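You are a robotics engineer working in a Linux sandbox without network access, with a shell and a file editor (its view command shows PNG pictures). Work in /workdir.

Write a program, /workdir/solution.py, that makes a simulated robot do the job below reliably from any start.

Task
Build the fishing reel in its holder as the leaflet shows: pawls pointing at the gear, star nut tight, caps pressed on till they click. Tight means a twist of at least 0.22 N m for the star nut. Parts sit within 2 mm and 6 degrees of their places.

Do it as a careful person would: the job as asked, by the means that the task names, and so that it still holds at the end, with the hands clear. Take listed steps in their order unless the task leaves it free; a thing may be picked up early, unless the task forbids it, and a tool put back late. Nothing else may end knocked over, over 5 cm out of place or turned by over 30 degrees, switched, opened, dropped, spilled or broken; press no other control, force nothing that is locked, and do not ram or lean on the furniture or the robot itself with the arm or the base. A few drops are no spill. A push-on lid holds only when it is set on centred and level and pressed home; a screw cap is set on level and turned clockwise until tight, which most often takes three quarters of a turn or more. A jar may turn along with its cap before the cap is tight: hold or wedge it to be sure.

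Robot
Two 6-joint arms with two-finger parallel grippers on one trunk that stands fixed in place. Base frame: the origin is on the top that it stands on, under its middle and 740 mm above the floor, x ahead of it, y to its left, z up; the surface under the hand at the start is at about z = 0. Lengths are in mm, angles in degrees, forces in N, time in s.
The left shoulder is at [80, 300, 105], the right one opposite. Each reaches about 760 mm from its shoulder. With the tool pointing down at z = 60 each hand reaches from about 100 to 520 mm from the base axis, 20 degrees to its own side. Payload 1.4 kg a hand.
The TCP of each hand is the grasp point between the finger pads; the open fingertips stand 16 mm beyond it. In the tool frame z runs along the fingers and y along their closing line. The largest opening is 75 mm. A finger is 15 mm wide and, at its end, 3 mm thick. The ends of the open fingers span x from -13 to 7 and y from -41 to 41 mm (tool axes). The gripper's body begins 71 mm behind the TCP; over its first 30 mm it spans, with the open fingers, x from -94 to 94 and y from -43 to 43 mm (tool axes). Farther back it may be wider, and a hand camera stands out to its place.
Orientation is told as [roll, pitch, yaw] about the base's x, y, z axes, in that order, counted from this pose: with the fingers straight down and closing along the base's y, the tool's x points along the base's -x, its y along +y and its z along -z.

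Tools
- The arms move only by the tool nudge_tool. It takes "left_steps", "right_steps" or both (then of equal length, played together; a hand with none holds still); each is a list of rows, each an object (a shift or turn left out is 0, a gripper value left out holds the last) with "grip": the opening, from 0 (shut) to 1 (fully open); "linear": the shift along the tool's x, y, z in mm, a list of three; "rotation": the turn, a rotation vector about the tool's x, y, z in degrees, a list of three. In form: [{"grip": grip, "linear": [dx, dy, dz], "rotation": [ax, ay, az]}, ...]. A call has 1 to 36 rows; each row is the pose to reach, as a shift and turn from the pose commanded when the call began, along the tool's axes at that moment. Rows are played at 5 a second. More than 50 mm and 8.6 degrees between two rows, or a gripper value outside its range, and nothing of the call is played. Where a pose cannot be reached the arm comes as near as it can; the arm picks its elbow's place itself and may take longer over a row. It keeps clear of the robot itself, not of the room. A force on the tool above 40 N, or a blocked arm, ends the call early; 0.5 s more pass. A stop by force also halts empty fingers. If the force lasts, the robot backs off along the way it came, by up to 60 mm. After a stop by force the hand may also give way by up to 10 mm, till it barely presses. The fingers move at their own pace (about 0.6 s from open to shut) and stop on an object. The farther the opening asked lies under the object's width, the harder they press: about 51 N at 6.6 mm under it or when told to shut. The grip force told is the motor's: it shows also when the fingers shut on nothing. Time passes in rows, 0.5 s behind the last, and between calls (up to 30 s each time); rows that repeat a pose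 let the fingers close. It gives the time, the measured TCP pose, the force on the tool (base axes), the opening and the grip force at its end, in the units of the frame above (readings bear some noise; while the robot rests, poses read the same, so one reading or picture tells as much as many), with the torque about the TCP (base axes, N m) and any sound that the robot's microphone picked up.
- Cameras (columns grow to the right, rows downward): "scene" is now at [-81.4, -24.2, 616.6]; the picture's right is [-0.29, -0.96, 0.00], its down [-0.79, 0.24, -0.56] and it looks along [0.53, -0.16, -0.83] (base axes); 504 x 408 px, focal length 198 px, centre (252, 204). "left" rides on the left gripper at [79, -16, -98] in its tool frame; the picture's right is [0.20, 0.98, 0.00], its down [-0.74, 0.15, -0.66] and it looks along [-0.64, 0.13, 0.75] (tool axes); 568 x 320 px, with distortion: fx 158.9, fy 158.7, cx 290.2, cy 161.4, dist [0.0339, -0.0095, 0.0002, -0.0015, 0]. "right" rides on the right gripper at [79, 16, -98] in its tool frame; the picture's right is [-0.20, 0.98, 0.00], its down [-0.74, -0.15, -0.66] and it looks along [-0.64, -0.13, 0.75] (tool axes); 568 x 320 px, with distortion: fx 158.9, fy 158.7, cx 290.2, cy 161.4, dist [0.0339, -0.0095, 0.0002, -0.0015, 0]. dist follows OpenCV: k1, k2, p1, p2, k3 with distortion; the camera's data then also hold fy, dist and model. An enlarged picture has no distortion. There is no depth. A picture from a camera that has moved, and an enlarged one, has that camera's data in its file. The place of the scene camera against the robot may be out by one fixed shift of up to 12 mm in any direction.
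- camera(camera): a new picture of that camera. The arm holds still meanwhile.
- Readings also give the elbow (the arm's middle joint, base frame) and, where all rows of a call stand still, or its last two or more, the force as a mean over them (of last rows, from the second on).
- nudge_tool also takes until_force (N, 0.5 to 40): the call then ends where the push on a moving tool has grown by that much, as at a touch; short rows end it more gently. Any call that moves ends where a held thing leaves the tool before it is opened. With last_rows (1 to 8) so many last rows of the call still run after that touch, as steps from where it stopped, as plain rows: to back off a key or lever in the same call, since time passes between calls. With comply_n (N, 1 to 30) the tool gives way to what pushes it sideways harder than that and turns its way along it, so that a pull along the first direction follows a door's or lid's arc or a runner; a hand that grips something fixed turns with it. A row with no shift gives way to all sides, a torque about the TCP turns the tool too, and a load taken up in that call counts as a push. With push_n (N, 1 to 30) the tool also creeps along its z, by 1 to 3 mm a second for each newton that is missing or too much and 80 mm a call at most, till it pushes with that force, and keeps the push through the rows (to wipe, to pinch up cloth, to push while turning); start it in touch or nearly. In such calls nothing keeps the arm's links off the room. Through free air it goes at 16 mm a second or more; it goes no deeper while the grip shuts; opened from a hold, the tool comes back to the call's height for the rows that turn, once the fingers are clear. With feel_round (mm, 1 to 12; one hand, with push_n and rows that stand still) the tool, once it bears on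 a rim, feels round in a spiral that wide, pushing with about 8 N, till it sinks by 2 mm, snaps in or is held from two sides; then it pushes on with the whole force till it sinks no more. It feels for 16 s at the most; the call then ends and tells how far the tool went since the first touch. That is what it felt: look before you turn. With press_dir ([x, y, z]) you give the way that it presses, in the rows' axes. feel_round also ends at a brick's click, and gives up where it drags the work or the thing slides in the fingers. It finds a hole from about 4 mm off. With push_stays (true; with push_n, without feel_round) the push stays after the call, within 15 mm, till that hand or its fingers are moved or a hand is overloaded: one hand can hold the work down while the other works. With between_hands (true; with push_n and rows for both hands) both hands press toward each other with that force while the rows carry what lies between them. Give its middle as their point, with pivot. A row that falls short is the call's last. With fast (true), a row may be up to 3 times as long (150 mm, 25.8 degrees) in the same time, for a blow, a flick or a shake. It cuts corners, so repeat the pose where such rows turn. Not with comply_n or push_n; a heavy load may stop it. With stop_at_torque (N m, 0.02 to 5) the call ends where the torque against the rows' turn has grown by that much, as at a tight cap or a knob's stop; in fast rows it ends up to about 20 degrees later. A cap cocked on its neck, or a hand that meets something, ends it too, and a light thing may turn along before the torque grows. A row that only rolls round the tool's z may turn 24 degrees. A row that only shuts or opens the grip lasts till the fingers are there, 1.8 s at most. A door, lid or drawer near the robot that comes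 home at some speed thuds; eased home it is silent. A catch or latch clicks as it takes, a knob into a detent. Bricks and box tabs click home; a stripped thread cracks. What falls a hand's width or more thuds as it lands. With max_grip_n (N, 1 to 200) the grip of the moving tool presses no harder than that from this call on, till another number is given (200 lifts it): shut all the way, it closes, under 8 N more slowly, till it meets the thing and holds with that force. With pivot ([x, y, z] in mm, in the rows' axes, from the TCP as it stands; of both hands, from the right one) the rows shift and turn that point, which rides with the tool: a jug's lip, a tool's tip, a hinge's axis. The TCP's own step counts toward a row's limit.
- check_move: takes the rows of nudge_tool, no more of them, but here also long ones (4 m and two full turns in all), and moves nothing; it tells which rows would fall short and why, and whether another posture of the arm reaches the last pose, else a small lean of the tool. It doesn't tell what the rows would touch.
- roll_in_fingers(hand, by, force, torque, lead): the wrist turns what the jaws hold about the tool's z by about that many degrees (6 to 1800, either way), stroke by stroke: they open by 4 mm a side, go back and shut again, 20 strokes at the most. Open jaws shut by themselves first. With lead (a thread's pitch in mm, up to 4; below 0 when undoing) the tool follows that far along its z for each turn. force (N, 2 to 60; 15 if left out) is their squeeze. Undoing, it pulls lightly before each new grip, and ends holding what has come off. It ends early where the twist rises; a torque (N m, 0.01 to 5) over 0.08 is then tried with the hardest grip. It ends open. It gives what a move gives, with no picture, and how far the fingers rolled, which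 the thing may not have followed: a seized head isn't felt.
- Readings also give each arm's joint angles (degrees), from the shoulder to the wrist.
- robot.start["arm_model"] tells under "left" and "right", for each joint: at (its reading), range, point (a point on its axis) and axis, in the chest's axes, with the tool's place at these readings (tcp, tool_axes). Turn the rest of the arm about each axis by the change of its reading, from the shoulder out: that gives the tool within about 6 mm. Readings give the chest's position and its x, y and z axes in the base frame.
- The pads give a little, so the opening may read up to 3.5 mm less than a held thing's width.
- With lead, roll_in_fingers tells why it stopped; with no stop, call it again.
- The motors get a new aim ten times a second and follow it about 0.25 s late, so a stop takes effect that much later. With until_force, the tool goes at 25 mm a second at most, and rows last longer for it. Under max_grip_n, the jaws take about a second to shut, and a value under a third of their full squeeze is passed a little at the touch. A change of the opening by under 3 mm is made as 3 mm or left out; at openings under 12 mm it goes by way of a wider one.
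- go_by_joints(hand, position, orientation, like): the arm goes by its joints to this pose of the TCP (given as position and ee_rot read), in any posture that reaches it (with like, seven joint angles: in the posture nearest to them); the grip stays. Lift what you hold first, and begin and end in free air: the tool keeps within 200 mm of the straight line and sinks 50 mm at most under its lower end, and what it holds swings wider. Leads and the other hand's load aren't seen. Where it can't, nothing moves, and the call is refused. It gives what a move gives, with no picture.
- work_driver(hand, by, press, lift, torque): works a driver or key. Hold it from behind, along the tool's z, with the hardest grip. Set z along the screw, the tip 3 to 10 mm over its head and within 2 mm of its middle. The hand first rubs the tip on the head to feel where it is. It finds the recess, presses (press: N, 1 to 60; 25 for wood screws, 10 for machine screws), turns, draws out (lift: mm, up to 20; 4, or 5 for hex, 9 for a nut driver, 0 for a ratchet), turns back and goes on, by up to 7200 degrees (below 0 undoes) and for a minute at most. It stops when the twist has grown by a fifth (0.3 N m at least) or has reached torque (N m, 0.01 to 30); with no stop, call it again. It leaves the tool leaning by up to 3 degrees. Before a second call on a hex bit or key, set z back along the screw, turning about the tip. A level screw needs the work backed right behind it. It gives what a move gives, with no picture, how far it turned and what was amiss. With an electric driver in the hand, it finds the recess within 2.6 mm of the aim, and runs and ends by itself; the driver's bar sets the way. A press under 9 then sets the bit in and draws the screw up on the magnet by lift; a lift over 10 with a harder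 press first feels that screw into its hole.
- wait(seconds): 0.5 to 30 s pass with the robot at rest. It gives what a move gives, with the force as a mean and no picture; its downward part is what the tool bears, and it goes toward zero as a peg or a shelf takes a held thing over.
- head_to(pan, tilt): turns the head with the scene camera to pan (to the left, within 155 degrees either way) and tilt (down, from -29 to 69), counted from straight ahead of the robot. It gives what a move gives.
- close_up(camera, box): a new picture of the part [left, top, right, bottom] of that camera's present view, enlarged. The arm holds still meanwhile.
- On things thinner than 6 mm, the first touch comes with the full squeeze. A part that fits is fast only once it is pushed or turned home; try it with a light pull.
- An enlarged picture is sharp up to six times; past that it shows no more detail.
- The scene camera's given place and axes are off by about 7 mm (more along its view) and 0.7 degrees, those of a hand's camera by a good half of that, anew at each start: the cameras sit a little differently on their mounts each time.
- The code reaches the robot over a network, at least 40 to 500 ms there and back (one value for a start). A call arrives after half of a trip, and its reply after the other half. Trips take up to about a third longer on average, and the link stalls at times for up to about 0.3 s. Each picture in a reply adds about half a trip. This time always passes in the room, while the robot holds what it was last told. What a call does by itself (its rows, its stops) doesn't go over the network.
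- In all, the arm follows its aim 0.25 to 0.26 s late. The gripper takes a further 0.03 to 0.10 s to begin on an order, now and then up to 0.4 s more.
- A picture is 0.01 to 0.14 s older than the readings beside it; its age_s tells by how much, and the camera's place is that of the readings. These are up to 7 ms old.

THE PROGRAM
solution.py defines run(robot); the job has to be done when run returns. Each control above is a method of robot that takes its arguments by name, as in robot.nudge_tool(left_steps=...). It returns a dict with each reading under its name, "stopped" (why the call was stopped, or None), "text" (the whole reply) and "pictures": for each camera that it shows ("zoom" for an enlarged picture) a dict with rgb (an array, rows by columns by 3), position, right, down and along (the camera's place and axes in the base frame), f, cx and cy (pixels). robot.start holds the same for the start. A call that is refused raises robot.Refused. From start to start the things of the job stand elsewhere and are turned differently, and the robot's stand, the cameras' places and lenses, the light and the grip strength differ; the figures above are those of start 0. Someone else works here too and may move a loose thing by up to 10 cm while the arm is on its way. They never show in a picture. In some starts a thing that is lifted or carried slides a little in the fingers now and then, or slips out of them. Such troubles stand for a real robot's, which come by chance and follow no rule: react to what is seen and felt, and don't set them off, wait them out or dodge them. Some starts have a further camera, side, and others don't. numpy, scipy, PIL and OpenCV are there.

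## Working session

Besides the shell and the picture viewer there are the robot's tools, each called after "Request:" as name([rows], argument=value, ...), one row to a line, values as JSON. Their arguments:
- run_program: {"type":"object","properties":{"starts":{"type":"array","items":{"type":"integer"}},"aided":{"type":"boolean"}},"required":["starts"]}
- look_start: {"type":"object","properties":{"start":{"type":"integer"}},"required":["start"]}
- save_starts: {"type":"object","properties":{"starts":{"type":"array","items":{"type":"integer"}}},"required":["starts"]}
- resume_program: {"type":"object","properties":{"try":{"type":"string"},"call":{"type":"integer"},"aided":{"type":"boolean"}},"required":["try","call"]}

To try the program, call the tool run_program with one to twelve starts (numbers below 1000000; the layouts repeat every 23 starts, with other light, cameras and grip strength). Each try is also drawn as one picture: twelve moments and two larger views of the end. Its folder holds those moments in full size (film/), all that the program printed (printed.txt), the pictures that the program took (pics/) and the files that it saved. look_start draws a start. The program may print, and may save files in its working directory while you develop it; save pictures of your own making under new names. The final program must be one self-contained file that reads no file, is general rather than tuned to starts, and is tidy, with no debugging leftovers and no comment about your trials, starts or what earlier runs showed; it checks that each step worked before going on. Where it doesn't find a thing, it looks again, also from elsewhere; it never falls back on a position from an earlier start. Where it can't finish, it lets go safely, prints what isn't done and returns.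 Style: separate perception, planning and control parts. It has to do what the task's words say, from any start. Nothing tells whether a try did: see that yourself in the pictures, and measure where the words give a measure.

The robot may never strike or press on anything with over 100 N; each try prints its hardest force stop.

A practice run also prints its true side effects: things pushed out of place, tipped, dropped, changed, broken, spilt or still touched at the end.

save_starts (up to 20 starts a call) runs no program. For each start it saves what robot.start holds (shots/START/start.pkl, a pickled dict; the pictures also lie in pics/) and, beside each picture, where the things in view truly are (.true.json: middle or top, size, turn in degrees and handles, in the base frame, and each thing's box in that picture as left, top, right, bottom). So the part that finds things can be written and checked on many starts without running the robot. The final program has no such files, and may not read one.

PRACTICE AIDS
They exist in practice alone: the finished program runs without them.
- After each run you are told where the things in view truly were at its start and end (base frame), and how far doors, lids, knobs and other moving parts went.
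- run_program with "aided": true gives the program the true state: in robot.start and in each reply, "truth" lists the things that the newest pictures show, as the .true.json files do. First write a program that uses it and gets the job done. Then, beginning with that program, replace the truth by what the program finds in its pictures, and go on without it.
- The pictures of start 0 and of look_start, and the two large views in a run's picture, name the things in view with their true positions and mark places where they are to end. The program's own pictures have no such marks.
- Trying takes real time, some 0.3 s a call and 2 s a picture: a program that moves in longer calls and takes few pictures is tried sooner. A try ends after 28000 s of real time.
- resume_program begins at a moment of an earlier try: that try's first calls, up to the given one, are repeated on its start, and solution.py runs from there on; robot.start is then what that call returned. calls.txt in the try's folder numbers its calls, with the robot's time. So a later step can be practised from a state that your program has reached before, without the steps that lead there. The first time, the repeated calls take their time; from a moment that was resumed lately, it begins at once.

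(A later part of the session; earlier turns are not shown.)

```bash
cd /workdir && cat src/70_job.py
```

```text
# ======================================================================================================
# Control: the steps of the job
# ======================================================================================================

WORST_PLAN = 9.0
EASY_REACH, SHORTEST_STROKE_REACH = 640.0, 450.0
TABLE_DROP = 8.0
LIGHT_PUSH, FIRM_PUSH = 3.0, 27.0
SLIDING = (0.7, 0.3, 4.0), (0.7, 6.0, 4.0)
SEEKING = (0, 0), (0, 0), (1.3, 0), (-1.3, 0), (0, 1.3), (0, -1.3), (2.6, 0), (-2.6, 0)
FREE_TWIST, TIGHT_TWIST = 0.14, 0.42


class Stuck(Exception):
    """The job can't go on."""


class Bench:
    """The robot at the table: looking, travelling, taking things up and setting them down."""

    def __init__(self, robot):
        self.robot = robot
        self.scene = Scene()
        self.arms = left, right = [Arm(robot, side) for side in SIDES]
        left.partner, right.partner = right, left
        self.overhead = Camera(robot, "scene")
        self.has_head = "head pan, tilt" in robot.start
        self.last_places = {}
        self.taken_from = None

    def room(self, arm, but=()):
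        """The room that an arm has once the other is parked."""
        other = arm.partner.linkage
        return Room(self.scene, arm.posture, other.bulk(other.station(*PARKED)), but)

    def go(self, arm, joints, opening=None):
        """Parks the other arm, and takes an arm to joint readings."""
        other = arm.partner
        if np.abs(other.posture.read - other.linkage.station(*PARKED)).max() > 6:
            self.park(other)
        self.travel(arm, joints, opening)

    def park(self, arm, station=PARKED):
        self.travel(arm, arm.linkage.station(*station))

    def travel(self, arm, joints, opening=None):
        """Takes an arm to joint readings by a free way."""
        other = arm.partner
        room = Room(self.scene, arm.posture, other.linkage.bulk(other.posture.read))
        load = (arm.load.kind.shape, arm.grasp.part) if arm.load else None
        path = room.route(joints, arm.gap if opening is None else opening, load)
        if path is None:
            arm.posture.shun(joints)
            raise Trouble("no free way for the arm")
        arm.travel(path, opening, 30.0 if load else 42.0)

    def start(self):
        """Looks over the table with the arms as they stand and with the arms drawn aside."""
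        calibrated = [arm.eye.calibrate() for arm in self.arms]
        self.survey()
        for arm, done in zip(self.arms, calibrated):
            if done:
                arm.eye.look_round(self.scene, flat(arm.tool.p) * [0.9, 0.7, 0], 250.0)
            lifted = Pose(flat(arm.tool.p) + max(arm.tool.p[2], 180) * UP, rot_y(-20) @ arm.tool.R)
            arm.travel([arm.posture.nearest_joints(lifted)[0], arm.linkage.station(*ASIDE)])
            arm.aim_known = False
            done = done or arm.eye.calibrate()
            arm.travel([arm.linkage.station(*PARKED)])
            if not (done or arm.eye.calibrate()):
                raise Stuck("the fingertips don't show in the hand's camera")
        self.survey()

    def find_holder(self):
        for _ in range(4):
            self.search(HOLDER)
            with contextlib.suppress(Trouble):
                return self.confirm(self.handiest_arm(self.scene.one(HOLDER)), self.scene.one(HOLDER))
        raise Stuck("the holder doesn't show")

    def handiest_arm(self, thing):
        """The nearer arm, unless only the other one can take a thing."""
        def can_take(arm):
            return thing.kind in HOLDS and first_grasp(self.room(arm), thing) is not None

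        arms = sorted(self.arms, key=lambda arm: arm.linkage.reach_to(thing.pose.p))
        return next(filter(can_take, arms), arms[0])

    def survey(self):
        cells = CELLS[::3, ::3].reshape(-1, 3)
        cells = cells[within_reach(cells)]
        blockers = [(MAST, Pose())] + [blocker for arm in self.arms for blocker in arm.posture.blockers()]
        for pan in (-30, 30) if self.has_head else (0,):
            if self.has_head:
                self.robot.head_to(pan=pan, tilt=57)
                pose = camera_pose(self.robot.camera(camera="scene")["pictures"]["scene"])
                pictures = self.overhead.take(pose, cells[cells[:, 1] * np.sign(pan) > -200], 4.5)
            else:
                pictures = self.overhead.take(self.overhead.told, cells, 6.0)
            head = [] if self.has_head else [(HEAD, Pose())]
            self.scene.survey(View.stitched(pictures, camera_pose(pictures[0]), blockers + head))

    def inspect(self, arm, point, reach=70.0):
        """Goes to look at a place from near by; returns the things that were seen there."""
        joints = viewpoint(self.room(arm), point, reach)
        if joints is None:
            raise Trouble("no place to look from")
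        self.go(arm, joints, 50.0)
        return arm.eye.look_round(self.scene, flat(point), reach)

    def search(self, kind):
        """Looks for a loose thing of a kind till one is known for sure; after all looks the likeliest has to do."""
        for _ in self.looks(kind):
            if any(thing.merit >= SURE for thing in self.scene.loose(kind)):
                return
        if not self.scene.loose(kind):
            raise Stuck(f"no {kind.name} is to be seen")
        self.scene.loose(kind)[0].merits[kind] = SURE

    def looks(self, kind):
        """Looks where a kind was last, at what might be it, and all over the table; pauses after each look."""
        visited = []

        def second_looks():
            for thing in self.scene.might_be(kind):
                if all(norm(thing.pose.p - place) > 30 for place in visited):
                    visited.append(thing.pose.p)
                    thing.merits[thing.kind] = min(thing.merit, SURE - 0.05)
                    yield self.glance(thing.middle, 70.0)

        yield
        if kind in self.last_places:
            yield self.glance(self.last_places.pop(kind))
        yield from second_looks()
        for _ in range(2):
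            self.scene.searched[:] = False
            for station in (PARKED, ASIDE):
                for arm in self.arms:
                    self.park(arm, station)
                yield self.survey()
            yield from second_looks()
            while (point := self.scene.least_searched()) is not None:
                self.scene.searched |= np.linalg.norm(CELLS - point, axis=2) < 130
                yield self.glance(point)
                yield from second_looks()

    def glance(self, point, reach=170.0):
        for arm in sorted(self.arms, key=lambda arm: abs(arm.linkage.reach_to(point) - 350)):
            with contextlib.suppress(Trouble):
                return self.inspect(arm, point, reach)

    def confirm(self, arm, thing):
        """Goes to look at a thing from near by, and returns it as it is found there."""
        reach = 70.0 + thing.kind.shape.radius / 2
        seen = self.inspect(arm if viewpoint(self.room(arm), thing.middle, reach) is not None else arm.partner, thing.middle, reach)
        seen = [other for other in self.scene.loose(thing.kind) if other in seen and other.merit >= SURE]
        if not seen:
            self.forget(thing)
            raise Trouble(f"the {thing.kind.name} isn't where it was")
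        return min(seen, key=lambda other: norm(other.pose.p - thing.pose.p))

    def sight(self, arm, thing, zoom=4.0, **options):
        """Finds a known thing again from where the hand is."""
        view = arm.eye.view(thing.middle + min(thing.kind.shape.radius + 6, 60) * round_directions(8), zoom)
        others = [other.placed for other in self.scene.near(thing.pose.p, 100, [thing]) if other.kind is not LEAFLET]
        others += [(arm.load.kind.shape, arm.load.pose)] if arm.load else []
        return view and arm.eye.insist(view, thing, others, **options)

    def hidden(self, arm, thing):
        """The share of a thing that its neighbours hide from a hand's camera."""
        others = [other.placed for other in self.scene.near(thing.pose.p, 100, [thing])]
        return hidden_share(*thing.placed, arm.tool(arm.eye.mount.p), others)

    def pick(self, arm, thing, grasp):
        """Takes a thing up and finds how it sits in the fingers."""
        hold, shape = grasp.hold, thing.kind.shape
        zoom = 4.5 if shape.radius < 30 else 2.5
        above, target = hold.clearance(thing.kind), thing.pose @ grasp.part.inverse()
        near = min(above, 40.0) - 6

        def failure(reason):
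            arm.posture.shun(arm.posture.nearest_joints(target)[0])
            return Trouble(f"the {thing.kind.name} {reason}")

        self.go(arm, arm.posture.nearest_joints(target.raised(above))[0], grasp.opening)
        for height, lower, play in ((above, near, 3.0), (near, 4.0, 1.0)):
            if not self.sight(arm, thing, zoom, play=play) and (height == above or self.hidden(arm, thing) < 0.5):
                raise failure("isn't where it was")
            target = thing.pose @ grasp.part.inverse()
            if not arm.settle(target.raised(height), within=grasp.spare / 2, tries=2):
                raise failure("can't be reached this way")
            arm.slide(target.raised(lower))
        touched = hold.floor is not None and arm.touch_down(target.raised(hold.floor - hold.height))
        if touched:
            arm.posture.felt(lowest_point(hand_shape(round(arm.gap)), arm.tool), thing.pose.p[2] + hold.floor)
        if not touched or hold.height > hold.floor:
            arm.settle(target, within=1.0, tries=2)
        else:
            arm.relax()
        arm.close(hold.force)
        if not -4.5 < arm.gap - hold.width < 2.5:
            arm.open(grasp.opening)
            arm.slide(arm.tool.raised(above))
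            raise failure("isn't between the fingers")
        part = arm.tool.inverse() @ thing.pose
        part = part.turned(turn_onto(part.axis, part.axis * [1, 0, 1]), part((0, 0, hold.height + 4)))
        grasp.part = part.shifted([0, -part((0, 0, hold.height + 4))[1], 0])
        arm.load, arm.grasp, thing.state, self.taken_from = thing, grasp, HELD, thing.pose.p
        arm.slide(arm.tool.raised(12))
        self.check_load(arm, (1.5, 0.4, 0.4 if touched else 0.9), (0.7, 0.7, 5))

    def check_load(self, arm, shift=(0.3, 0.15, 0.15), turn=(0.3, 0.3, 1.0), view=None):
        """Looks how the load sits in the fingers now."""
        kind, grasp = arm.load.kind, arm.grasp
        view = view or self.grip_view(arm)
        others = [(other.kind.shape, arm.tool.inverse() @ other.pose) for other in self.scene.near(arm.tool.p, 50)]
        fit, slid = (arm.eye.held(view, kind, grasp.part, *doubt, others) for doubt in ((shift, turn), SLIDING))
        if slid.score > max(fit.score + 0.12, 0.3):
            grasp.part = slid.pose
        elif fit.score > 0.2:
            grasp.part = fit.pose
        arm.load.pose = arm.tool @ grasp.part

    def grip_view(self, arm):
        shape = arm.load.kind.shape
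        return arm.eye.view(arm.tool([(0, 0, FINGERTIP)]), 4.0 if shape.radius < 30 else 2.0)

    def forget(self, thing):
        """Gives up the idea of where a thing is; it will be looked for around there first."""
        self.scene.things = [other for other in self.scene.things if other is not thing]
        self.last_places[thing.kind] = flat(thing.pose.p)

    def put_aside(self, arm):
        """Sets the load down on some free place, or where it was taken from if that is better for it."""
        spots = free_spots(self.scene, arm.load, arm.linkage, arm.load.pose.p)
        spots.insert(0 if arm.load.kind is WASHER else len(spots), self.taken_from)
        for spot in spots:
            if settings_of(self.room(arm), arm.load.kind, arm.grasp, Pose(spot), 10, TABLE_DROP, turns=ALL_WAYS):
                return self.set_down(arm, Pose(spot), ALL_WAYS)
        if norm(flat(arm.load.pose.p - self.taken_from)) > 20:
            raise Stuck(f"there is no free place for the {arm.load.kind.name}")
        return self.put_under(arm)

    def put_under(self, arm):
        """Sets the load down on what is right under it."""
        arm.lower(arm.tool.raised(-arm.load.pose.p[2] - 3))
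        arm.relax()
        thing = arm.load
        self.let_go(arm, LOOSE, thing.pose.p[2] + thing.kind.shape.height)
        self.forget(thing)

    def carry_to(self, arm, thing, spots, suits=lambda pose: True):
        """Sets a thing down on the first of some spots where that can be done, turned so that it suits."""
        room = self.room(arm)
        if first_grasp(room, thing) is None:
            return False
        for spot in spots:
            turns = with_twins(thing.kind, [turn for turn in thing.kind.yaws(45) if suits(Pose(spot, rot_z(turn)))])
            plan = turns and plan_move(room, thing, Pose(spot), 10, 0, LONG_LEANS, turns)
            if plan:
                self.pick(arm, thing, plan[1])
                self.set_down(arm, Pose(spot), turns)
                return True
        return False

    def draw_in(self, arm, thing, within):
        """Draws a thing over the table to within some reach, stroke by stroke; tells whether there was a stroke."""
        failed = []
        for count in range(8):
            reach = arm.linkage.reach_to(thing.pose.p)
            length = min(reach - within + 20, 45.0)
            stroke = thing.kind in DRAWN and reach > within and plan_stroke(self.room(arm, [thing]), thing, length, failed)
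            if not stroke:
                return count > 0
            self.go(arm, arm.posture.nearest_joints(stroke.poses(thing)[0].raised(22))[0], 0.0)
            for height in (14, 7):
                if not self.sight(arm, thing, 3.5):
                    raise Trouble(f"the {thing.kind.name} isn't where it was")
                arm.settle(stroke.poses(thing)[0].raised(height), within=1.5, tries=2)
            for tool in stroke.poses(thing)[::2]:
                arm.slide(tool, 5.0, free=False, push=LIGHT_PUSH)
            arm.slide(arm.tool.raised(20), free=False)
            thing.pose, thing.unsure = thing.pose.shifted(0.6 * stroke.shift), 12.0
            if not self.sight(arm, thing, 3.0, yaw_play=15.0):
                break
            if arm.linkage.reach_to(thing.pose.p) > reach - 6:
                failed.append(stroke.style)
        return True

    def in_the_way(self, arm, thing):
        """The loose thing that most keeps a hand from taking or drawing a thing, or None."""
        loose = [other for other in self.scene.near(thing.pose.p, 260, [thing]) if other.state == LOOSE and other.kind is not WASHER]
        grasp = first_grasp(self.room(arm, loose), thing)
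        stroke = None if grasp else plan_stroke(self.room(arm, loose + [thing]), thing)
        tools = [thing.pose @ grasp.part.inverse()] if grasp else stroke.poses(thing) if stroke else []
        shapes = hand_shape(round(grasp.opening) if grasp else 0), camera_shape(arm.linkage.sign)

        def distance(other):
            points = other.pose(other.kind.shape.cloud)
< truncated lines 300-362 >
...ms]
        plans = [(arm, *plan) for plan, arm in plans if plan and plan[0] < WORST_PLAN]
        return min(plans, key=lambda plan: plan[1], default=None)

    def fetch(self, seat):
        """Gets a part for a seat into a hand that can fit it; a hand that leans far has to do only where no other can."""
        for leans in (LEANS,) if seat.kind is WASHER else (UPRIGHT_LEANS, LEANS):
            for _ in range(8):
                self.search(seat.kind)
                known = self.scene.loose(seat.kind)[:seat.kind.count]
                plans = {thing: self.best_plan(thing, seat, leans) for thing in known if thing.merit > 0.8 * known[0].merit}
                thing = min(plans, key=lambda thing: plans[thing][1] if plans[thing] else WORST_PLAN)
                arm = plans[thing][0] if plans[thing] else self.handiest_arm(thing)
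                thing = self.confirm(arm, thing)
                plan = self.best_plan(thing, seat, leans)
                if plan and plan[0] is arm:
                    self.pick(arm, thing, plan[2])
                    return arm
                if not plan and not self.make_handy(arm, thing, self.seat_pose(seat).p,
                                                    lambda pose: self.best_plan(Thing(seat.kind, pose), seat, leans)):
                    break
        raise Trouble(f"the {seat.kind.name} can't be brought to its place")

    def sight_seat(self, arm, seat):
        """Looks at the load, the holder and the thing that carries the seat."""
        holder, base = self.scene.one(HOLDER), self.scene.one(seat.base)
        near = arm.eye.view(arm.tool([(0, 0, FINGERTIP)]), 4.0 if seat.kind.shape.radius < 30 else 2.0)
        views = (arm.eye.view([holder.middle - ahead * unit(flat(arm.tool.R[:, 0]))], 1.8) for ahead in (0, 60, 120))
        wide = next(filter(None, views), None)
        if wide is None:
            raise Trouble("the holder is out of sight")
        if arm.load:
            self.check_load(arm, view=near)
            for view in (near, wide):
                view.blockers.append((arm.load.kind.shape, arm.grasp.part))
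        fitted = [thing for thing in self.scene.things if thing.state == FITTED]
        found = arm.eye.insist(wide, holder, [thing.placed for thing in fitted], 0.25, play=holder.unsure / 2, yaw_play=0.5)
        holder.unsure = 0.4
        if base is not holder:
            others = [thing.placed for thing in fitted if thing is not base]
            found = arm.eye.follow(wide, base, others, 0.2, 0.7, 2.0) or found
            found = arm.eye.follow(near, base, others, 0.2, 0.7, 1.0) or found
        if not found:
            raise Trouble(f"the {base.kind.name} doesn't show")

    def insert(self, arm, seat):
        """Brings the load over its seat, lines it up by sight and lowers it."""
        kind = arm.load.kind
        setting = settings_of(self.room(arm), kind, arm.grasp, self.seat_pose(seat), seat.rise, seat.drop, slack=1.0)
        if setting is None:
            raise Trouble(f"the {kind.name} has to be taken anew")

        def tool(height):
            return (self.seat_pose(seat) @ Pose(R=rot_z(setting.turn))).raised(height) @ arm.grasp.part.inverse()

        def sinks(depth, trial):
            arm.slide(tool(max(seat.rise - depth, setting.short - 1)).shifted(trial), 3.0, free=False)
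            return seat.rise - self.height_over(arm, seat) > 0.7 * depth - 1.4

        over = HOLDER_TOP + SPINDLE_TOP - self.seat_pose(seat).p[2] if seat.base is not HOLDER else seat.rise
        self.go(arm, arm.posture.nearest_joints(tool(over + 15))[0])
        if over > seat.rise:
            self.sight_seat(arm, seat)
            arm.settle(tool(over + 8), within=2.5, tries=1)
            arm.slide(tool(seat.rise + 12), 15.0)
        arm.clicks = 0
        for attempt, (ahead, aside) in enumerate(SEEKING):
            for height in (7, 2.5) if attempt == 0 else (2.5,):
                self.sight_seat(arm, seat)
                arm.slide(tool(seat.rise + height))
            self.sight_seat(arm, seat)
            trial = flat(arm.tool.R @ [ahead, aside, 0])
            arm.settle(tool(seat.rise + 2).shifted(trial), arm.grasp.part.p)
            if all(sinks(depth, trial) for depth in (7, 12) if depth == 7 or depth <= seat.rise - setting.short + 1):
                break
            arm.slide(tool(seat.rise + 4), free=False)
        else:
            raise Trouble(f"the {kind.name} won't go on")
        self.fitted[seat] = arm.load
        if kind is NUT:
            return arm.press(arm.tool.raised(-10), 5.0)
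        lowered = arm.lower(tool(setting.short))
        if seat.firm:
            arm.press(tool(setting.short), FIRM_PUSH, 0.0 if setting.short else 8.0)
        elif not setting.short or not lowered and self.height_over(arm, seat) > seat.drop + 3:
            arm.press(tool(setting.short), LIGHT_PUSH if self.height_over(arm, seat) < 3 else FIRM_PUSH / 2)
        arm.relax()
        thing = arm.load
        self.let_go(arm, FITTED, self.seat_pose(seat).p[2] + max(seat.rise, kind.shape.height + setting.short))
        thing.pose, thing.unsure = self.seat_pose(seat) @ Pose(R=rot_z(setting.turn)), 1.0

    def see_home(self, arm, seat):
        """Looks whether a part sits on its seat, and presses it down while it doesn't."""
        thing = self.fitted[seat]
        for tries_left in (2, 1, 0):
            off = self.measure(arm, seat)
            home = off.p[2] < 4.5 and arm.clicks if seat.kind in CLICKING else off.p[2] < (1.3 if seat.firm else 2.5)
            straight = seat.kind is not PAWL or abs(off.yaw) < 3
            if home and straight or not tries_left:
                break
            if home:
                self.straighten(arm, seat, off.yaw)
            else:
                self.press_home(arm, seat, thing)
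        if not home and (off.p[2] > 3.5 or seat.kind in CLICKING):
            raise Stuck(f"the {seat.kind.name} doesn't go home")
        thing.pose = Pose(self.seat_pose(seat).p, thing.pose.R)

    def straighten(self, arm, seat, turned):
        """Grips a pawl on its pin and turns it back."""
        pawl = self.fitted[seat]
        pawl.pose = Pose(self.seat_pose(seat).p + 1.5 * UP, pawl.pose.R)
        plan = plan_move(self.room(arm, [pawl]), pawl, self.seat_pose(seat).raised(1.5), 0, 0)
        if plan:
            grasp = plan[1]
            tool = pawl.pose @ grasp.part.inverse()
            self.go(arm, arm.posture.nearest_joints(tool.raised(14))[0], grasp.opening)
            self.sight_seat(arm, seat)
            tool = Pose(self.seat_pose(seat).p + 1.5 * UP, pawl.pose.R) @ grasp.part.inverse()
            for height in (8, 0):
                arm.settle(tool.raised(height), within=0.6)
            arm.close(200.0)
            arm.slide(arm.tool.turned(rot_z(-turned), self.seat_pose(seat).p), free=False)
            arm.open(grasp.opening)
            arm.slide(arm.tool.raised(14))

    def press_home(self, arm, seat, thing):
        """Presses on a part from above with the fingertips."""
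        place = Pose(self.seat_pose(seat).p, thing.pose.R)
        clear = max(seat.rise - seat.kind.shape.height, seat.drop, thing.pose.p[2] - place.p[2]) + 8
        tool = plan_press(self.room(arm, [thing]), seat.kind, place, clear)
        if tool is None:
            raise Stuck(f"the {seat.kind.name} can't be pressed home")
        self.go(arm, arm.posture.nearest_joints(tool.raised(clear))[0], PRESSING_GAPS[seat.kind])
        self.sight_seat(arm, seat)
        arm.settle(tool.raised(clear - 4), within=0.8)
        arm.lower(tool)
        arm.press(tool, FIRM_PUSH if seat.firm else FIRM_PUSH / 2, 8.0)
        arm.relax()
        arm.slide(tool.raised(clear), 12.0)

    def measure(self, arm, seat):
        """Looks how a part sits, from elsewhere if need be; returns its pose in its seat's frame."""
        thing = self.fitted[seat]
        place = Pose(self.seat_pose(seat).p, thing.pose.R)
        others = [other.placed for other in self.scene.things if other.state == FITTED and other is not thing]

        def hidden(eye):
            return hidden_share(thing.kind.shape, place, eye, others)

        for distance in (None, 70.0, 120.0):
            joints = distance and viewpoint(self.room(arm), thing.middle, distance, hidden)
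            if joints is not None:
                self.go(arm, joints, 50.0)
            if distance or hidden(arm.tool(arm.eye.mount.p)) < 0.5:
                self.sight_seat(arm, seat)
                fit = arm.eye.seated(thing.kind, Pose(self.seat_pose(seat).p, place.R), seat.rise + 2, others)
                if fit.score > 0.3:
                    thing.pose = Pose(flat(self.seat_pose(seat).p) + fit.pose.p[2] * UP, rot_z(fit.pose.yaw))
                    return self.seat_pose(seat).inverse() @ fit.pose
        self.forget(self.fitted.pop(seat))
        raise Trouble(f"the {seat.kind.name} isn't on its seat")

    def height_over(self, arm, seat):
        return arm.load.pose.p[2] - self.seat_pose(seat).p[2]

    def screw_on(self, arm, seat):
        """Turns the nut stroke by stroke, till it is tight in two grips."""
        nut = self.fitted[seat]
        for _ in range(40):
            if not arm.load:
                arm = self.fitter = max(self.arms, key=lambda one: spanner_grasp(self.room(one), nut)[0] + 40 * (one is arm))
                self.grip_nut(arm, seat, nut)
            self.tight_grips = self.tight_grips + 1 if self.stroke(arm, seat) else 0
            arm.relax()
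            nut.pose, nut.state = Pose(flat(self.seat_pose(seat).p) + nut.pose.p[2] * UP, rot_z(nut.pose.yaw)), FITTED
            arm.load = None
            arm.open(62)
            if self.tight_grips == 2:
                self.scene.one(SPOOL).turned = True
                arm.slide(arm.tool.raised(35), 12.0)
                if self.measure(arm, seat).p[2] > 2.5:
                    raise Stuck("the star nut jams on the thread")
                return
        raise Stuck("the star nut doesn't get tight")

    def stroke(self, arm, seat):
        """Turns the nut as far as the wrist allows, by short steps once it resists; tells whether it got tight."""
        axis = self.seat_pose(seat).p
        tool = Pose(flat(axis) + (arm.load.pose.p[2] - 1) * UP, rot_z(arm.load.pose.yaw)) @ arm.grasp.part.inverse()
        left, twists = free_swing(self.room(arm), tool, axis, arm.gap), [0.0, 0.0]
        arm.slide(tool, free=False, push=5.0)
        while left > 0 and min(twists[-2:]) < TIGHT_TWIST and twists[-1] < 1.5 * TIGHT_TWIST:
            snug = self.twist > FREE_TWIST
            step = min(left, 3 if snug else 24 if self.height_over(arm, seat) < 2.5 else 75)
            tool = tool.raised(arm.tool.p[2] - 0.3 - tool.p[2])
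            if not arm.swing(tool, axis, -step, 5.0, **{} if snug else {"stop_at_torque": 0.3}):
                self.twist = TIGHT_TWIST
                return False
            tool, left = tool.turned(rot_z(-step), axis), left - step
            twists.append(arm.twist)
            self.twist = max(arm.twist, 0.9 * self.twist)
        return twists[-1] >= TIGHT_TWIST

    def grip_nut(self, arm, seat, nut):
        """Swings the open hand back over the nut, and grips it across its points."""
        for _ in range(3):
            axis, yaw = nut.pose.p, nut.pose.yaw
            grasp = spanner_grasp(self.room(arm), nut)[1]
            above = (nut.pose @ grasp.part.inverse()).raised(6)
            if norm(flat(arm.tool.p - axis)) > 15:
                self.go(arm, arm.posture.nearest_joints(above.raised(30))[0], 62)
            angle = arm.posture.read[5] - arm.posture.nearest_joints(above)[0][5]
            arm.slide(above.turned(rot_z(-angle), axis), opening=62)
            arm.swing(above.turned(rot_z(-angle), axis), axis, angle)
            self.measure(arm, seat)
            nut.pose = Pose(nut.pose.p, rot_z(yaw + wrap(nut.pose.yaw - yaw, NUT.period)))
            if abs(wrap(nut.pose.yaw - yaw)) < 8 and norm(flat(arm.tool.p - axis)) < 15:
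                break
        else:
            raise Trouble("the star nut can't be gripped")
        arm.slide(nut.pose @ grasp.part.inverse(), opening=52)
        arm.settle(nut.pose @ grasp.part.inverse(), within=0.8, tries=2)
        arm.close(200.0)
        part = arm.tool.inverse() @ nut.pose
        grasp.part = part.shifted([0, -part.p[1], 0])
        arm.load, arm.grasp, nut.state = nut, grasp, HELD

    def fit(self, seat):
        """Fits one part, and begins again where a step goes wrong."""
        slipped = False
        for arm in self.arms:
            arm.posture.shunned.clear()
        for _ in range(20):
            try:
                for arm in [arm for arm in self.arms if arm.load]:
                    self.recover(arm, seat, slipped)
                if seat not in self.fitted:
                    self.fitter = self.fetch(seat)
                    self.insert(self.fitter, seat)
                return (self.screw_on if seat.kind is NUT else self.see_home)(self.fitter, seat)
            except Trouble as trouble:
                print("Once more:", trouble)
                slipped = isinstance(trouble, Slip)
        raise Stuck(f"the {seat.kind.name} isn't fitted")

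    def recover(self, arm, seat, slipped):
        """Frees a hand after a trouble. A part that slipped out right over its seat may be on it."""
        thing, place = arm.load, self.seat_pose(seat)
        over_seat = thing.kind is seat.kind and norm(flat(thing.pose.p - place.p)) < 6
        if slipped or seat in self.fitted:
            arm.load = None
            if over_seat:
                height = np.clip(thing.pose.p[2] - place.p[2], 0, seat.rise)
                self.fitted[seat], thing.state, thing.pose = thing, FITTED, Pose(place.p + height * UP, rot_z(thing.pose.yaw))
            else:
                self.forget(thing)
            arm.open(arm.grasp.hold.width + 7)
        arm.slide(arm.tool.raised(max(place.p[2] + seat.rise + 12 - thing.pose.p[2], 12) if over_seat else 12), free=False)
        if arm.load:
            self.put_aside(arm)

    def finish(self):
        """Sets down what is still in a hand, right below it if nowhere else, and draws the arms aside."""
        for arm in sorted(self.arms, key=lambda arm: arm.load is None):
            for step in (self.put_aside, self.put_aside, self.put_under):
                with contextlib.suppress(Trouble, Stuck):
                    if arm.load:
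                        step(arm)
            with contextlib.suppress(Trouble):
                self.park(arm)


def run(robot):
    builder, done = Builder(robot), 0
    try:
        builder.start()
        builder.find_holder()
        for seat in STEPS:
            builder.fit(seat)
            done = max(done, SEATS.index(seat) + 1)
        print("The reel is built.")
    except (Stuck, Trouble) as reason:
        print(f"Stopped: {reason}. Not done:", ", ".join(seat.kind.name for seat in SEATS[done:]))
    finally:
        builder.finish()
```

```bash
cd /workdir && sed -n 298,366p src/70_job.py
```

```text
        def distance(other):
            points = other.pose(other.kind.shape.cloud)
            return min([FAR] + [shape.distances(tool.inverse()(points)).min() for tool in tools for shape in shapes])

        return min((other for other in loose if distance(other) < 25), key=distance, default=None)

    def make_handy(self, arm, thing, goal, suits=lambda pose: True, away_from=None, depth=0):
        """Takes one step toward having a thing where it suits: draws it in, carries it, or clears its neighbour away.

        Tells whether there was such a step.
        """
        def spots(reach):
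            return free_spots(self.scene, thing, arm.linkage, goal, reach, away_from)[:6]

        reach = arm.linkage.reach_to(thing.pose.p)
        if (self.draw_in(arm, thing, EASY_REACH) or self.carry_to(arm, thing, spots(320), suits)
                or reach > 590 and self.carry_to(arm, thing, spots(480))
                or first_grasp(self.room(arm), thing) is None and self.draw_in(arm, thing, max(reach - 25, SHORTEST_STROKE_REACH))):
            return True
        blocker = self.in_the_way(arm, thing)
        if blocker is None or depth > 2:
            return False
        helper = self.handiest_arm(blocker)
        return self.make_handy(helper, self.confirm(helper, blocker), goal, away_from=thing.pose.p, depth=depth + 1)

    def set_down(self, arm, place, turns=None):
        """Sets the load down on the table."""
        setting = settings_of(self.room(arm), arm.load.kind, arm.grasp, place, 10, TABLE_DROP, turns=turns, slack=1.0)
        if setting is None:
            raise Trouble(f"the {arm.load.kind.name} can't be set down")
        place = place @ Pose(R=rot_z(setting.turn))
        self.go(arm, arm.posture.nearest_joints(place.raised(18) @ arm.grasp.part.inverse())[0])
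        self.check_load(arm)
        tool = place @ arm.grasp.part.inverse()
        arm.slide(tool.raised(6))
        arm.touch_down(tool.raised(3), 12.0 - setting.short)
        arm.relax()
        thing = arm.load
        self.let_go(arm, LOOSE, place.p[2] + thing.kind.shape.height)
        thing.pose, thing.unsure = thing.pose.raised(place.p[2] - thing.pose.p[2]), 3.0

    def let_go(self, arm, state, clear_of):
        """Opens the fingers and draws the hand straight up till its fingertips are above some height."""
        thing, opening = arm.load, arm.grasp.hold.width + 7
        thing.pose, thing.state = thing.pose.levelled(), state
        arm.load = None
        arm.open(opening)
        arm.slide(arm.tool.raised(max(clear_of + 6 - arm.tool((0, 0, FINGERTIP))[2], 5)), 12.0)
        arm.grasp = None


class Builder(Bench):
    """Fits the parts one after the other."""

    def __init__(self, robot):
        super().__init__(robot)
        self.fitted, self.fitter = {}, None
        self.twist, self.tight_grips = 0.0, 0

    def seat_pose(self, seat):
        return self.scene.one(seat.base).pose @ seat.pose

    def best_plan(self, thing, seat, leans):
        """The arm that can best bring a thing to a seat, with cost and grasp; or None."""
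        plans = [(plan_move(self.room(arm), thing, self.seat_pose(seat), seat.rise, seat.drop, leans), arm) for arm in self.arms]
        plans = [(arm, *plan) for plan, arm in plans if plan and plan[0] < WORST_PLAN]
        return min(plans, key=lambda plan: plan[1], default=None)

    def fetch(self, seat):
```

```bash
cd /workdir && cat src/45_hand_eye.py src/42_scene.py
```

```text
# ======================================================================================================
# Perception: where a hand truly is, and what its camera sees
# ======================================================================================================

JOINT_ERRORS = np.array([0.35, 0.35, 0.4, 2.8, 1.8, 1.6])
ERROR_DRIFT = np.array([0.04, 0.06, 0.06, 0.3, 0.2, 0.2, 0.8, 0.8, 1.0])
STRAY = np.array([0.4, 0.4, 0.4, 0.7, 0.5, 0.5, 5.0, 5.0, 5.0])
GOOD_FIT = 0.4


class Posture:
    """An arm's joint readings, and a running estimate of how far the true joints and the true tool are off them.

    The tool's position is read rightly where the arm starts; its orientation isn't.
    """

    def __init__(self, side, start):
        self.linkage = Linkage(side)
        self.read = self.gap = None
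        self.shunned = []
        self.note(start)
        effect = np.vstack([np.eye(6), -self.linkage.twist(self.read, self.linkage.tool(self.read).p)[:3]]) * JOINT_ERRORS
        self.errors, self.covariance = np.zeros(9), effect @ effect.T + np.diag((1.5 * ERROR_DRIFT) ** 2)

    def note(self, reply):
        side = self.linkage.side
        roll, pitch, yaw = reply[side + "_ee_rot"]
        read = self.linkage.solve(Pose(reply[side + "_position"], rot_z(yaw) @ rot_y(pitch) @ rot_x(roll) @ TOOL_DOWN))[0]
        if self.read is not None:
            change = np.abs(read - self.read).max()
            self.covariance = self.covariance + np.diag(ERROR_DRIFT ** 2) * min(change / 60 + 0.02 * (change > 0.1), 1.0)
        self.read, self.gap = read, float(reply[side + "_finger_gap"])

    @property
    def tool(self):
        return self.tool_at(self.read)

    def tool_at(self, read):
        return self.linkage.tool(read + self.errors[:6]).shifted(self.errors[6:])

    def nearest_joints(self, tool):
        """The readings that bring the tool nearest to a pose, and how much room they have to the arm's limits."""
        joints, short = self.linkage.solve(tool.shifted(-self.errors[6:]))
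        joints = joints - self.errors[:6]
        room = min((joints - LOWEST_JOINTS).min(), (HIGHEST_JOINTS - joints).min(), joints[2] - FOREARM_BEND, min(-2 * short, 1.5 - short))
        return np.clip(joints, LOWEST_JOINTS + 1, HIGHEST_JOINTS - 1), room

    def shun(self, *readings):
        """Notes joint readings that the arm didn't get to or past."""
        self.shunned += [self.linkage.tool(read) for read in readings]

    def effect_at(self, point):
        return np.hstack([self.linkage.twist(self.read + self.errors[:6], point), np.eye(6)[:, :3]])

    def unsure_at(self, point):
        effect = self.effect_at(point)[:2]
        return math.sqrt(np.linalg.eigvalsh(effect @ self.covariance @ effect.T)[-1])

    def felt(self, point, height):
        """Takes in that a point of the hand touches something at a known height."""
        effect = self.effect_at(point)[2]
        gain = self.covariance @ effect / (effect @ self.covariance @ effect + 0.3 ** 2)
        self.errors = self.errors + gain * (height - point[2])
        self.covariance = self.covariance - np.outer(gain, effect @ self.covariance)

    def blockers(self):
        """The arm, for views of other cameras."""
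        return [(Shape(self.linkage.links(self.read + self.errors[:6])), Pose()), (hand_shape(round(self.gap)), self.tool),
                (camera_shape(self.linkage.sign), self.tool)]


class HandEye:
    """A hand's camera. Its views are told in the tool's frame."""

    def __init__(self, robot, posture):
        self.posture = posture
        self.camera = Camera(robot, posture.linkage.side)
        self.mount = posture.tool.inverse() @ self.camera.told

    def view(self, points, zoom):
        """A view of some points of the base frame, or None if they are out of sight."""
        pictures = self.camera.take(self.posture.tool @ self.mount, points, zoom)
        if not pictures:
            return None
        return View.stitched(pictures, self.mount, [(hand_shape(round(self.posture.gap, 1)), Pose())])

    def calibrate(self):
        """Finds the camera's true place on the hand from the fingertips in its picture; tells if it could."""
        hand = hand_shape(round(self.posture.gap, 1))
        view = self.view(self.posture.tool([(x, y, z) for x, z in ((0, 25), (0, -25)) for y in (-55, 55)]), 3.0)
        view.blockers = []
        doubt = Doubt(spread(8, 0.4), about=self.mount.p)
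        poses = [Pose(depth * self.mount.axis) for depth in range(-20, 21, 4)]
        coarse = view.shrunk(0.5)
        fits = [refine([coarse], hand, pose, Pose(), doubt)
                for pose in slide_search(coarse, hand, poses, 15, keep=5, in_plane=False)]
        if not fits:
            return False
        fit = refine([view], hand, max(fits, key=lambda fit: fit.score).pose, Pose(), doubt, widths=(2, 1.2, 1), spacing=3)
        if fit.score > 0.4:
            self.mount = fit.pose.inverse() @ self.mount
        return fit.score > 0.4

    def follow(self, view, thing, others=(), least=0.3, play=None, yaw_play=3.0, finest=8.0, astray=False):
        """Finds a known thing in a view, and returns its pose in the tool's frame or None.

        This corrects both the thing's place and the idea of where the hand is, which may have gone astray.
        """
        shape, posture = thing.kind.shape, self.posture
        covariance = posture.covariance + astray * np.diag(STRAY ** 2)
        world = view.moved(posture.tool)
        middle, general, in_depth = sight_errors(world, shape, thing.pose, others)
        about, effect = thing.pose.inverse()(middle), posture.effect_at(middle)
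        play = max(thing.unsure, 1.0) if play is None else play
        own = spread((play, play, 0.01), (0.01, 0.01, 40.0 if shape.marks and thing.turned else yaw_play))
        total = effect @ covariance @ effect.T + own + general
        reach = np.clip(2 + 3 * math.sqrt(np.linalg.eigvalsh(total[:3, :3])[-1]), 4, 30 if astray else 45)
        total += in_depth
        turns = np.arange(-2 * yaw_play, 2 * yaw_play + 1, 6.0) if thing.kind.period and yaw_play > 5 else [0.0]
        ray, depths = unit(middle - world.pose.p), np.arange(-15, 16, 5.0) if astray else [0.0]
        poses = [thing.pose.turned(rot_z(turn)).shifted(depth * ray) for turn in turns for depth in depths]
        fit = locate(world, shape, poses, reach, Doubt(total, about), others, thing.pose, finest, thing.turned, not astray)
        off = np.concatenate([fit.pose(about) - middle, rotation_vector(fit.pose.R @ thing.pose.R.T)])
        pull = np.linalg.solve(total, off)
        if fit.score < least or fit.count < 15 or off @ pull > 80 * fit.score ** 2:
            return None
        if reach > 10 and thing.kind not in LARGE_KINDS and painted_share(world, thing.kind, fit.pose) < 0.5:
            return None
        seen_at = posture.tool.inverse() @ fit.pose
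        gain = covariance @ effect.T @ np.linalg.inv(total)
        posture.errors = posture.errors - gain @ off
        posture.covariance = covariance - gain @ (total - np.linalg.inv(fit.information)) @ gain.T
        moved = own @ pull
        thing.pose = thing.pose.turned(rot_z(moved[5]), middle).shifted(flat(moved))
        thing.unsure, thing.turned = min(thing.unsure, max(2.0, posture.unsure_at(thing.middle))), False
        return seen_at

    def insist(self, view, thing, others, least=0.3, **options):
        """Follows a thing; before a poor fit is taken, a good one is looked for farther off."""
        for bar, astray in ((GOOD_FIT, False), (GOOD_FIT, True), (least, False)):
            if seen_at := self.follow(view, thing, others, bar, astray=astray, **options):
                return seen_at
        return None

    def look_round(self, scene, point, reach):
        """Brings the scene up to date around a point: finds the known things again, and notes new ones."""
        zoom = float(np.clip(norm(self.posture.tool(self.mount.p) - point) / reach, 2.5, 4.5))
        view = self.view([point + share * reach * way for way in round_directions(12) for share in (0.1, 0.6, 1)], zoom)
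        if view is None:
            return []
        self.clear_cells(scene, view, point, reach)
        world = view.moved(self.posture.tool)
        seen = [thing for thing in scene.near(point, reach) if thing.kind is not LEAFLET and thing.state != FITTED
                and len(world.outline(*thing.placed)[0]) > 6]
        poses = {}
        for thing in sorted(seen, key=lambda thing: (thing.kind not in LARGE_KINDS, -thing.merit)):
            others = [other.placed for other in scene.near(thing.pose.p, 120, [thing]) if other.unsure < 3]
            if thing.kind in (HOLDER, PLATE) and norm(flat(thing.pose.p - point)) < 40 and not scene.one(PLATE, FITTED):
                thing.pose = right_way_round(world, thing.kind, thing.pose, others)
            if thing.kind in LARGE_KINDS or thing.merit > 0.45:
                poses[thing] = self.follow(view, thing, others, 0.35 if thing.kind in LARGE_KINDS else 0.5, finest=4.0)
        confirmed = [thing for thing in poses if poses[thing]]
        finder = Finder(view.moved(self.posture.tool))
        finder.explain(FEET, Pose(), 8)
        for thing in scene.near(point, reach + 200):
            if thing.kind is REST and any(washer not in confirmed for washer in scene.loose(WASHER)):
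                continue
            if thing in confirmed:
                finder.explain(thing.kind.shape, self.posture.tool @ poses[thing], 2)
            elif thing.state != LOOSE or thing.kind in LARGE_KINDS and thing not in seen:
                finder.explain(*thing.placed, 8)
        scene.drop_absent(finder, confirmed)
        for kind in LARGE_KINDS:
            if scene.one(kind) in [None] + [thing for thing in seen if thing not in confirmed and thing.state == LOOSE]:
                sighting = finder.large(kind, point, reach)
                if sighting and sighting.merit > 0.3:
                    confirmed.append(self.take_in(scene, sighting))
                    finder.explain(kind.shape, sighting.pose)
        for sighting in finder.small(SMALL_KINDS, lambda place: norm(flat(place - point)) < reach + 20):
            confirmed.append(self.take_in(scene, sighting))
        scene.map_clutter()
        return confirmed

    def take_in(self, scene, sighting):
        return scene.take_in(sighting, math.hypot(2.0, self.posture.unsure_at(sighting.pose.p)), True)

    def clear_cells(self, scene, view, point, reach):
        colours = Finder(view.moved(self.posture.tool)).from_above(CELLS)
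        near = np.hypot(*(CELLS - point)[..., :2].transpose(2, 0, 1)) < reach + 50
        scene.bare |= ndimage.binary_erosion(colours == TABLE, iterations=2) & near

    def seated(self, kind, place, rise, others):
        """Fits a thing that sits on a pin, at its place or somewhere above it."""
        shape, heights = kind.shape, np.arange(-2, rise + 1, 2.0)
        view = self.view([place.p + z * UP for z in (0, shape.height + rise)], 4.5 if shape.radius < 30 else 2.0)
        if view is None:
            return Fit(place, 0.0, 0.0)
        view = view.moved(self.posture.tool).around(np.concatenate([place.raised(z)(shape.corners) for z in (-2, rise)]), 5, 5.0)
        doubt = Doubt(spread((0.6, 0.6, 2), (1, 1, 8)))
        turns = {NUT: (0, -15, 15, 30), PAWL: (0, -20, 20)}.get(kind, (0,))
        poses = [place.raised(z).turned(rot_z(turn)) for z in heights for turn in turns]
        fits = [refine([view], shape, pose, pose, doubt, others, (4.0, 2.0, 1.2), 4.0) for pose in poses]
        return max(fits, key=lambda fit: fit.score * math.sqrt(fit.count))

    def held(self, view, kind, expected, shift, turn, others):
        """Fits a thing between the fingers. Its doubt is told along the hand's way, the closing line and its own axis."""
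        way = unit(np.cross([0, 1, 0], expected.axis))
        axes = np.array([way, np.cross(expected.axis, way), expected.axis]).T
        about, own = expected.inverse()([0, 0, 10]), spread(shift, turn, axes)
        total = own + sight_errors(view, kind.shape, expected, others)[2]
        fit = locate(view, kind.shape, [expected], 2 + 2 * max(shift), Doubt(total, about), others, expected, 8.0)
        off = np.concatenate([fit.pose(about) - expected(about), rotation_vector(fit.pose.R @ expected.R.T)])
        moved = own @ np.linalg.solve(total, off)
        return Fit(expected.turned(rotation(moved[3:]), expected(about)).shifted(moved[:3]), fit.score, fit.count)

# ======================================================================================================
# Perception: what is known of the table
# ======================================================================================================

LOOSE, HELD, FITTED, STANDING = "loose", "held", "fitted", "standing"
CELL = 10.0
CELLS = np.dstack(np.meshgrid(np.arange(-400, 1150, CELL), np.arange(-1150, 1150, CELL), [0.0]))
CLUTTER_HEIGHT = 115.0
SURE = 0.4


class Thing:
    """A thing with its pose, how far off that may be, whether it may have been turned, and how well each kind suits it."""

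    def __init__(self, kind, pose, merits=None, unsure=5.0):
        self.kind, self.pose, self.merits, self.unsure = kind, pose, merits or {kind: 1.0}, unsure
        self.turned = True
        self.state = STANDING if kind in (LEAFLET, HOLDER, REST) else LOOSE

    @property
    def merit(self):
        return self.merits[self.kind]

    @property
    def placed(self):
        return self.kind.shape, self.pose

    @property
    def middle(self):
        return self.pose.p + self.pose.axis * min(self.kind.shape.height / 2, 20.0)


class Scene:
    """The things on the table, the cells where bare table was seen, and those that show something unknown."""

    def __init__(self):
        self.things = []
        self.bare = np.zeros(CELLS.shape[:2], bool)
        self.foreign = np.zeros(CELLS.shape[:2], bool)
        self.searched = np.zeros(CELLS.shape[:2], bool)
        self.on_table = np.zeros(CELLS.shape[:2], bool)
        self.clutter = np.zeros((0, 3))

    def all_of(self, kind, state=None):
        found = [thing for thing in self.things if thing.kind is kind and state in (None, thing.state)]
        return sorted(found, key=lambda thing: -thing.merit)

    def one(self, kind, state=None):
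        return next(iter(self.all_of(kind, state)), None)

    def loose(self, kind):
        return [thing for thing in self.all_of(kind) if thing.state in (LOOSE, STANDING)]

    def might_be(self, kind):
        """The small loose things that may have been taken for something else than a kind, the likeliest first."""
        found = [thing for thing in self.things if thing.state == LOOSE and thing.kind in SMALL_KINDS
                 and thing.merits.get(kind, 0.0) > (0.5 * thing.merit if thing.merit > 0.5 else 0.0)]
        return sorted(found, key=lambda thing: thing.merit - thing.merits[kind])

    def near(self, point, reach, but=()):
        return [thing for thing in self.things if thing.state != HELD and thing not in but
                and norm(flat(thing.pose.p - point)) < reach + thing.kind.shape.radius]

    def take_in(self, sighting, unsure, trusted):
        """Notes a sighting. A trusted one replaces what was thought to be there; else the better one stays."""
        kind, place = sighting.kind, sighting.pose.p
        thing = Thing(kind, Pose(flat(place), rot_z(sighting.pose.yaw)),
                      {other: merit for other, (merit, _) in sighting.guesses.items()}, unsure)
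        rivals = [other for other in self.things if other.state in (LOOSE, STANDING) and (
            other.kind is kind and kind in (LEAFLET, *LARGE_KINDS) or other.kind not in (LEAFLET, HOLDER)
            and norm(flat(other.pose.p - place)) < 0.7 * (other.kind.shape.radius + kind.shape.radius) + unsure
            and (other.kind in LARGE_KINDS) == (kind in LARGE_KINDS))]
        if trusted:
            thing.merits[kind] = max([thing.merit] + [other.merit for other in rivals if other.kind is kind])
        found = [thing]
        if kind is REST_WITH_WASHER:
            found = [Thing(part, thing.pose.raised(z), {part: thing.merit}, unsure) for part, z in ((REST, 0), (WASHER, REST_TOP))]
        if trusted or all(other.merit < thing.merit for other in rivals):
            self.things = [other for other in self.things if other not in rivals] + found
        return found[-1]

    def drop_absent(self, finder, but=()):
        """Forgets loose things whose place a view shows as bare table."""
        for thing in [thing for thing in self.things if thing.state == LOOSE and thing not in but]:
            ring = thing.pose.raised(min(thing.kind.shape.height, 16.0))(0.7 * thing.kind.shape.radius * round_directions(12))
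            points = np.concatenate([ring, thing.pose(thing.kind.shape.corners[::7])])
            if np.mean(finder.from_above(points) == TABLE) > 0.95:
                self.things.remove(thing)

    def survey(self, view):
        """Takes in a view of the scene camera."""
        finder = Finder(set_on_feet(view))
        finder.explain(FEET, Pose(), 4)
        self.drop_absent(finder)
        for kind in (LEAFLET, *LARGE_KINDS):
            known = self.one(kind)
            if not known or known.state == LOOSE or known.state == STANDING and known.merit < 0.6:
                sighting = finder.leaflet() if kind is LEAFLET else finder.large(kind, (300, 0), 750)
                if sighting and sighting.merit > 0.25:
                    self.take_in(sighting, 4.0, False)
            if self.one(kind):
                finder.explain(*self.one(kind).placed, 6)
        for thing in self.things:
            if thing.state == FITTED or thing.kind is REST and not self.loose(WASHER):
                finder.explain(*thing.placed, 6)
        for sighting in finder.small(SMALL_KINDS, within_reach):
            self.take_in(sighting, 4.0, False)
        colours = finder.from_above(CELLS)
        self.bare |= colours == TABLE
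        self.searched |= ndimage.binary_erosion(colours == TABLE, np.ones((3, 3)))
        self.foreign |= (colours != UNSEEN) & (finder.view.sample(finder.explained, finder.view.project(CELLS)) == 0)
        self.map_clutter()

    def least_searched(self):
        """The place with the most table around it where a part may have been missed, or None."""
        open_cells = self.on_table & ~self.searched & within_reach(CELLS)
        for shape, pose in [(FEET, Pose())] + [thing.placed for thing in self.things if thing.state != HELD]:
            open_cells &= (shape.distances(pose.inverse()(CELLS.reshape(-1, 3))) > 25).reshape(open_cells.shape)
        weights = np.where(self.unknown, 0.05, 1.0) * open_cells
        density = cv2.GaussianBlur(weights, (0, 0), 60 / CELL) * open_cells
        return CELLS.reshape(-1, 3)[density.argmax()] if density.max() > 0.002 else None

    def map_clutter(self):
        """Unknown things on the table count as boxes that stand on the cells where it was never seen."""
        labels, _ = ndimage.label(ndimage.binary_opening(self.bare, iterations=2))
        table = np.zeros(self.bare.shape, np.uint8)
        main = labels == 1 + np.argmax(np.bincount(labels.ravel(), minlength=2)[1:])
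        if main.any():
            cv2.fillConvexPoly(table, cv2.convexHull(np.argwhere(main)[:, ::-1].astype(np.int32)), 1)
        self.on_table = ndimage.binary_erosion(table, iterations=2)
        unknown = self.foreign & ~self.bare & self.on_table
        for shape, pose in [(FEET, Pose())] + [thing.placed for thing in self.things if thing.state != HELD]:
            unknown &= (shape.distances(pose.inverse()(CELLS.reshape(-1, 3))) > 25).reshape(unknown.shape)
        self.unknown = unknown = ndimage.binary_opening(unknown, np.ones((4, 4)))
        self.things = [thing for thing in self.things if thing.merit > 0.5 or thing.state != LOOSE or thing.kind in LARGE_KINDS
                       or ndimage.binary_erosion(~unknown & self.on_table, iterations=1)[cell_of(thing.pose.p)]]
        rim = CELLS[ndimage.binary_dilation(unknown) & ~ndimage.binary_erosion(unknown)]
        self.clutter = np.concatenate([CELLS[unknown] + CLUTTER_HEIGHT * UP]
                                      + [rim + z * UP for z in np.linspace(5, CLUTTER_HEIGHT, 8)])


def cell_of(points):
    index = np.round((np.asarray(points)[..., :2] - CELLS[0, 0, :2]) / CELL).astype(int)
    index = np.clip(index, 0, np.array(CELLS.shape[1::-1]) - 1)
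    return index[..., 1], index[..., 0]


def within_reach(point):
    x, y = point[..., 0], point[..., 1]
    return (np.hypot(x - 60, np.abs(y) - 300) < 880) & (x > 0.6 * np.abs(y) - 400)
```

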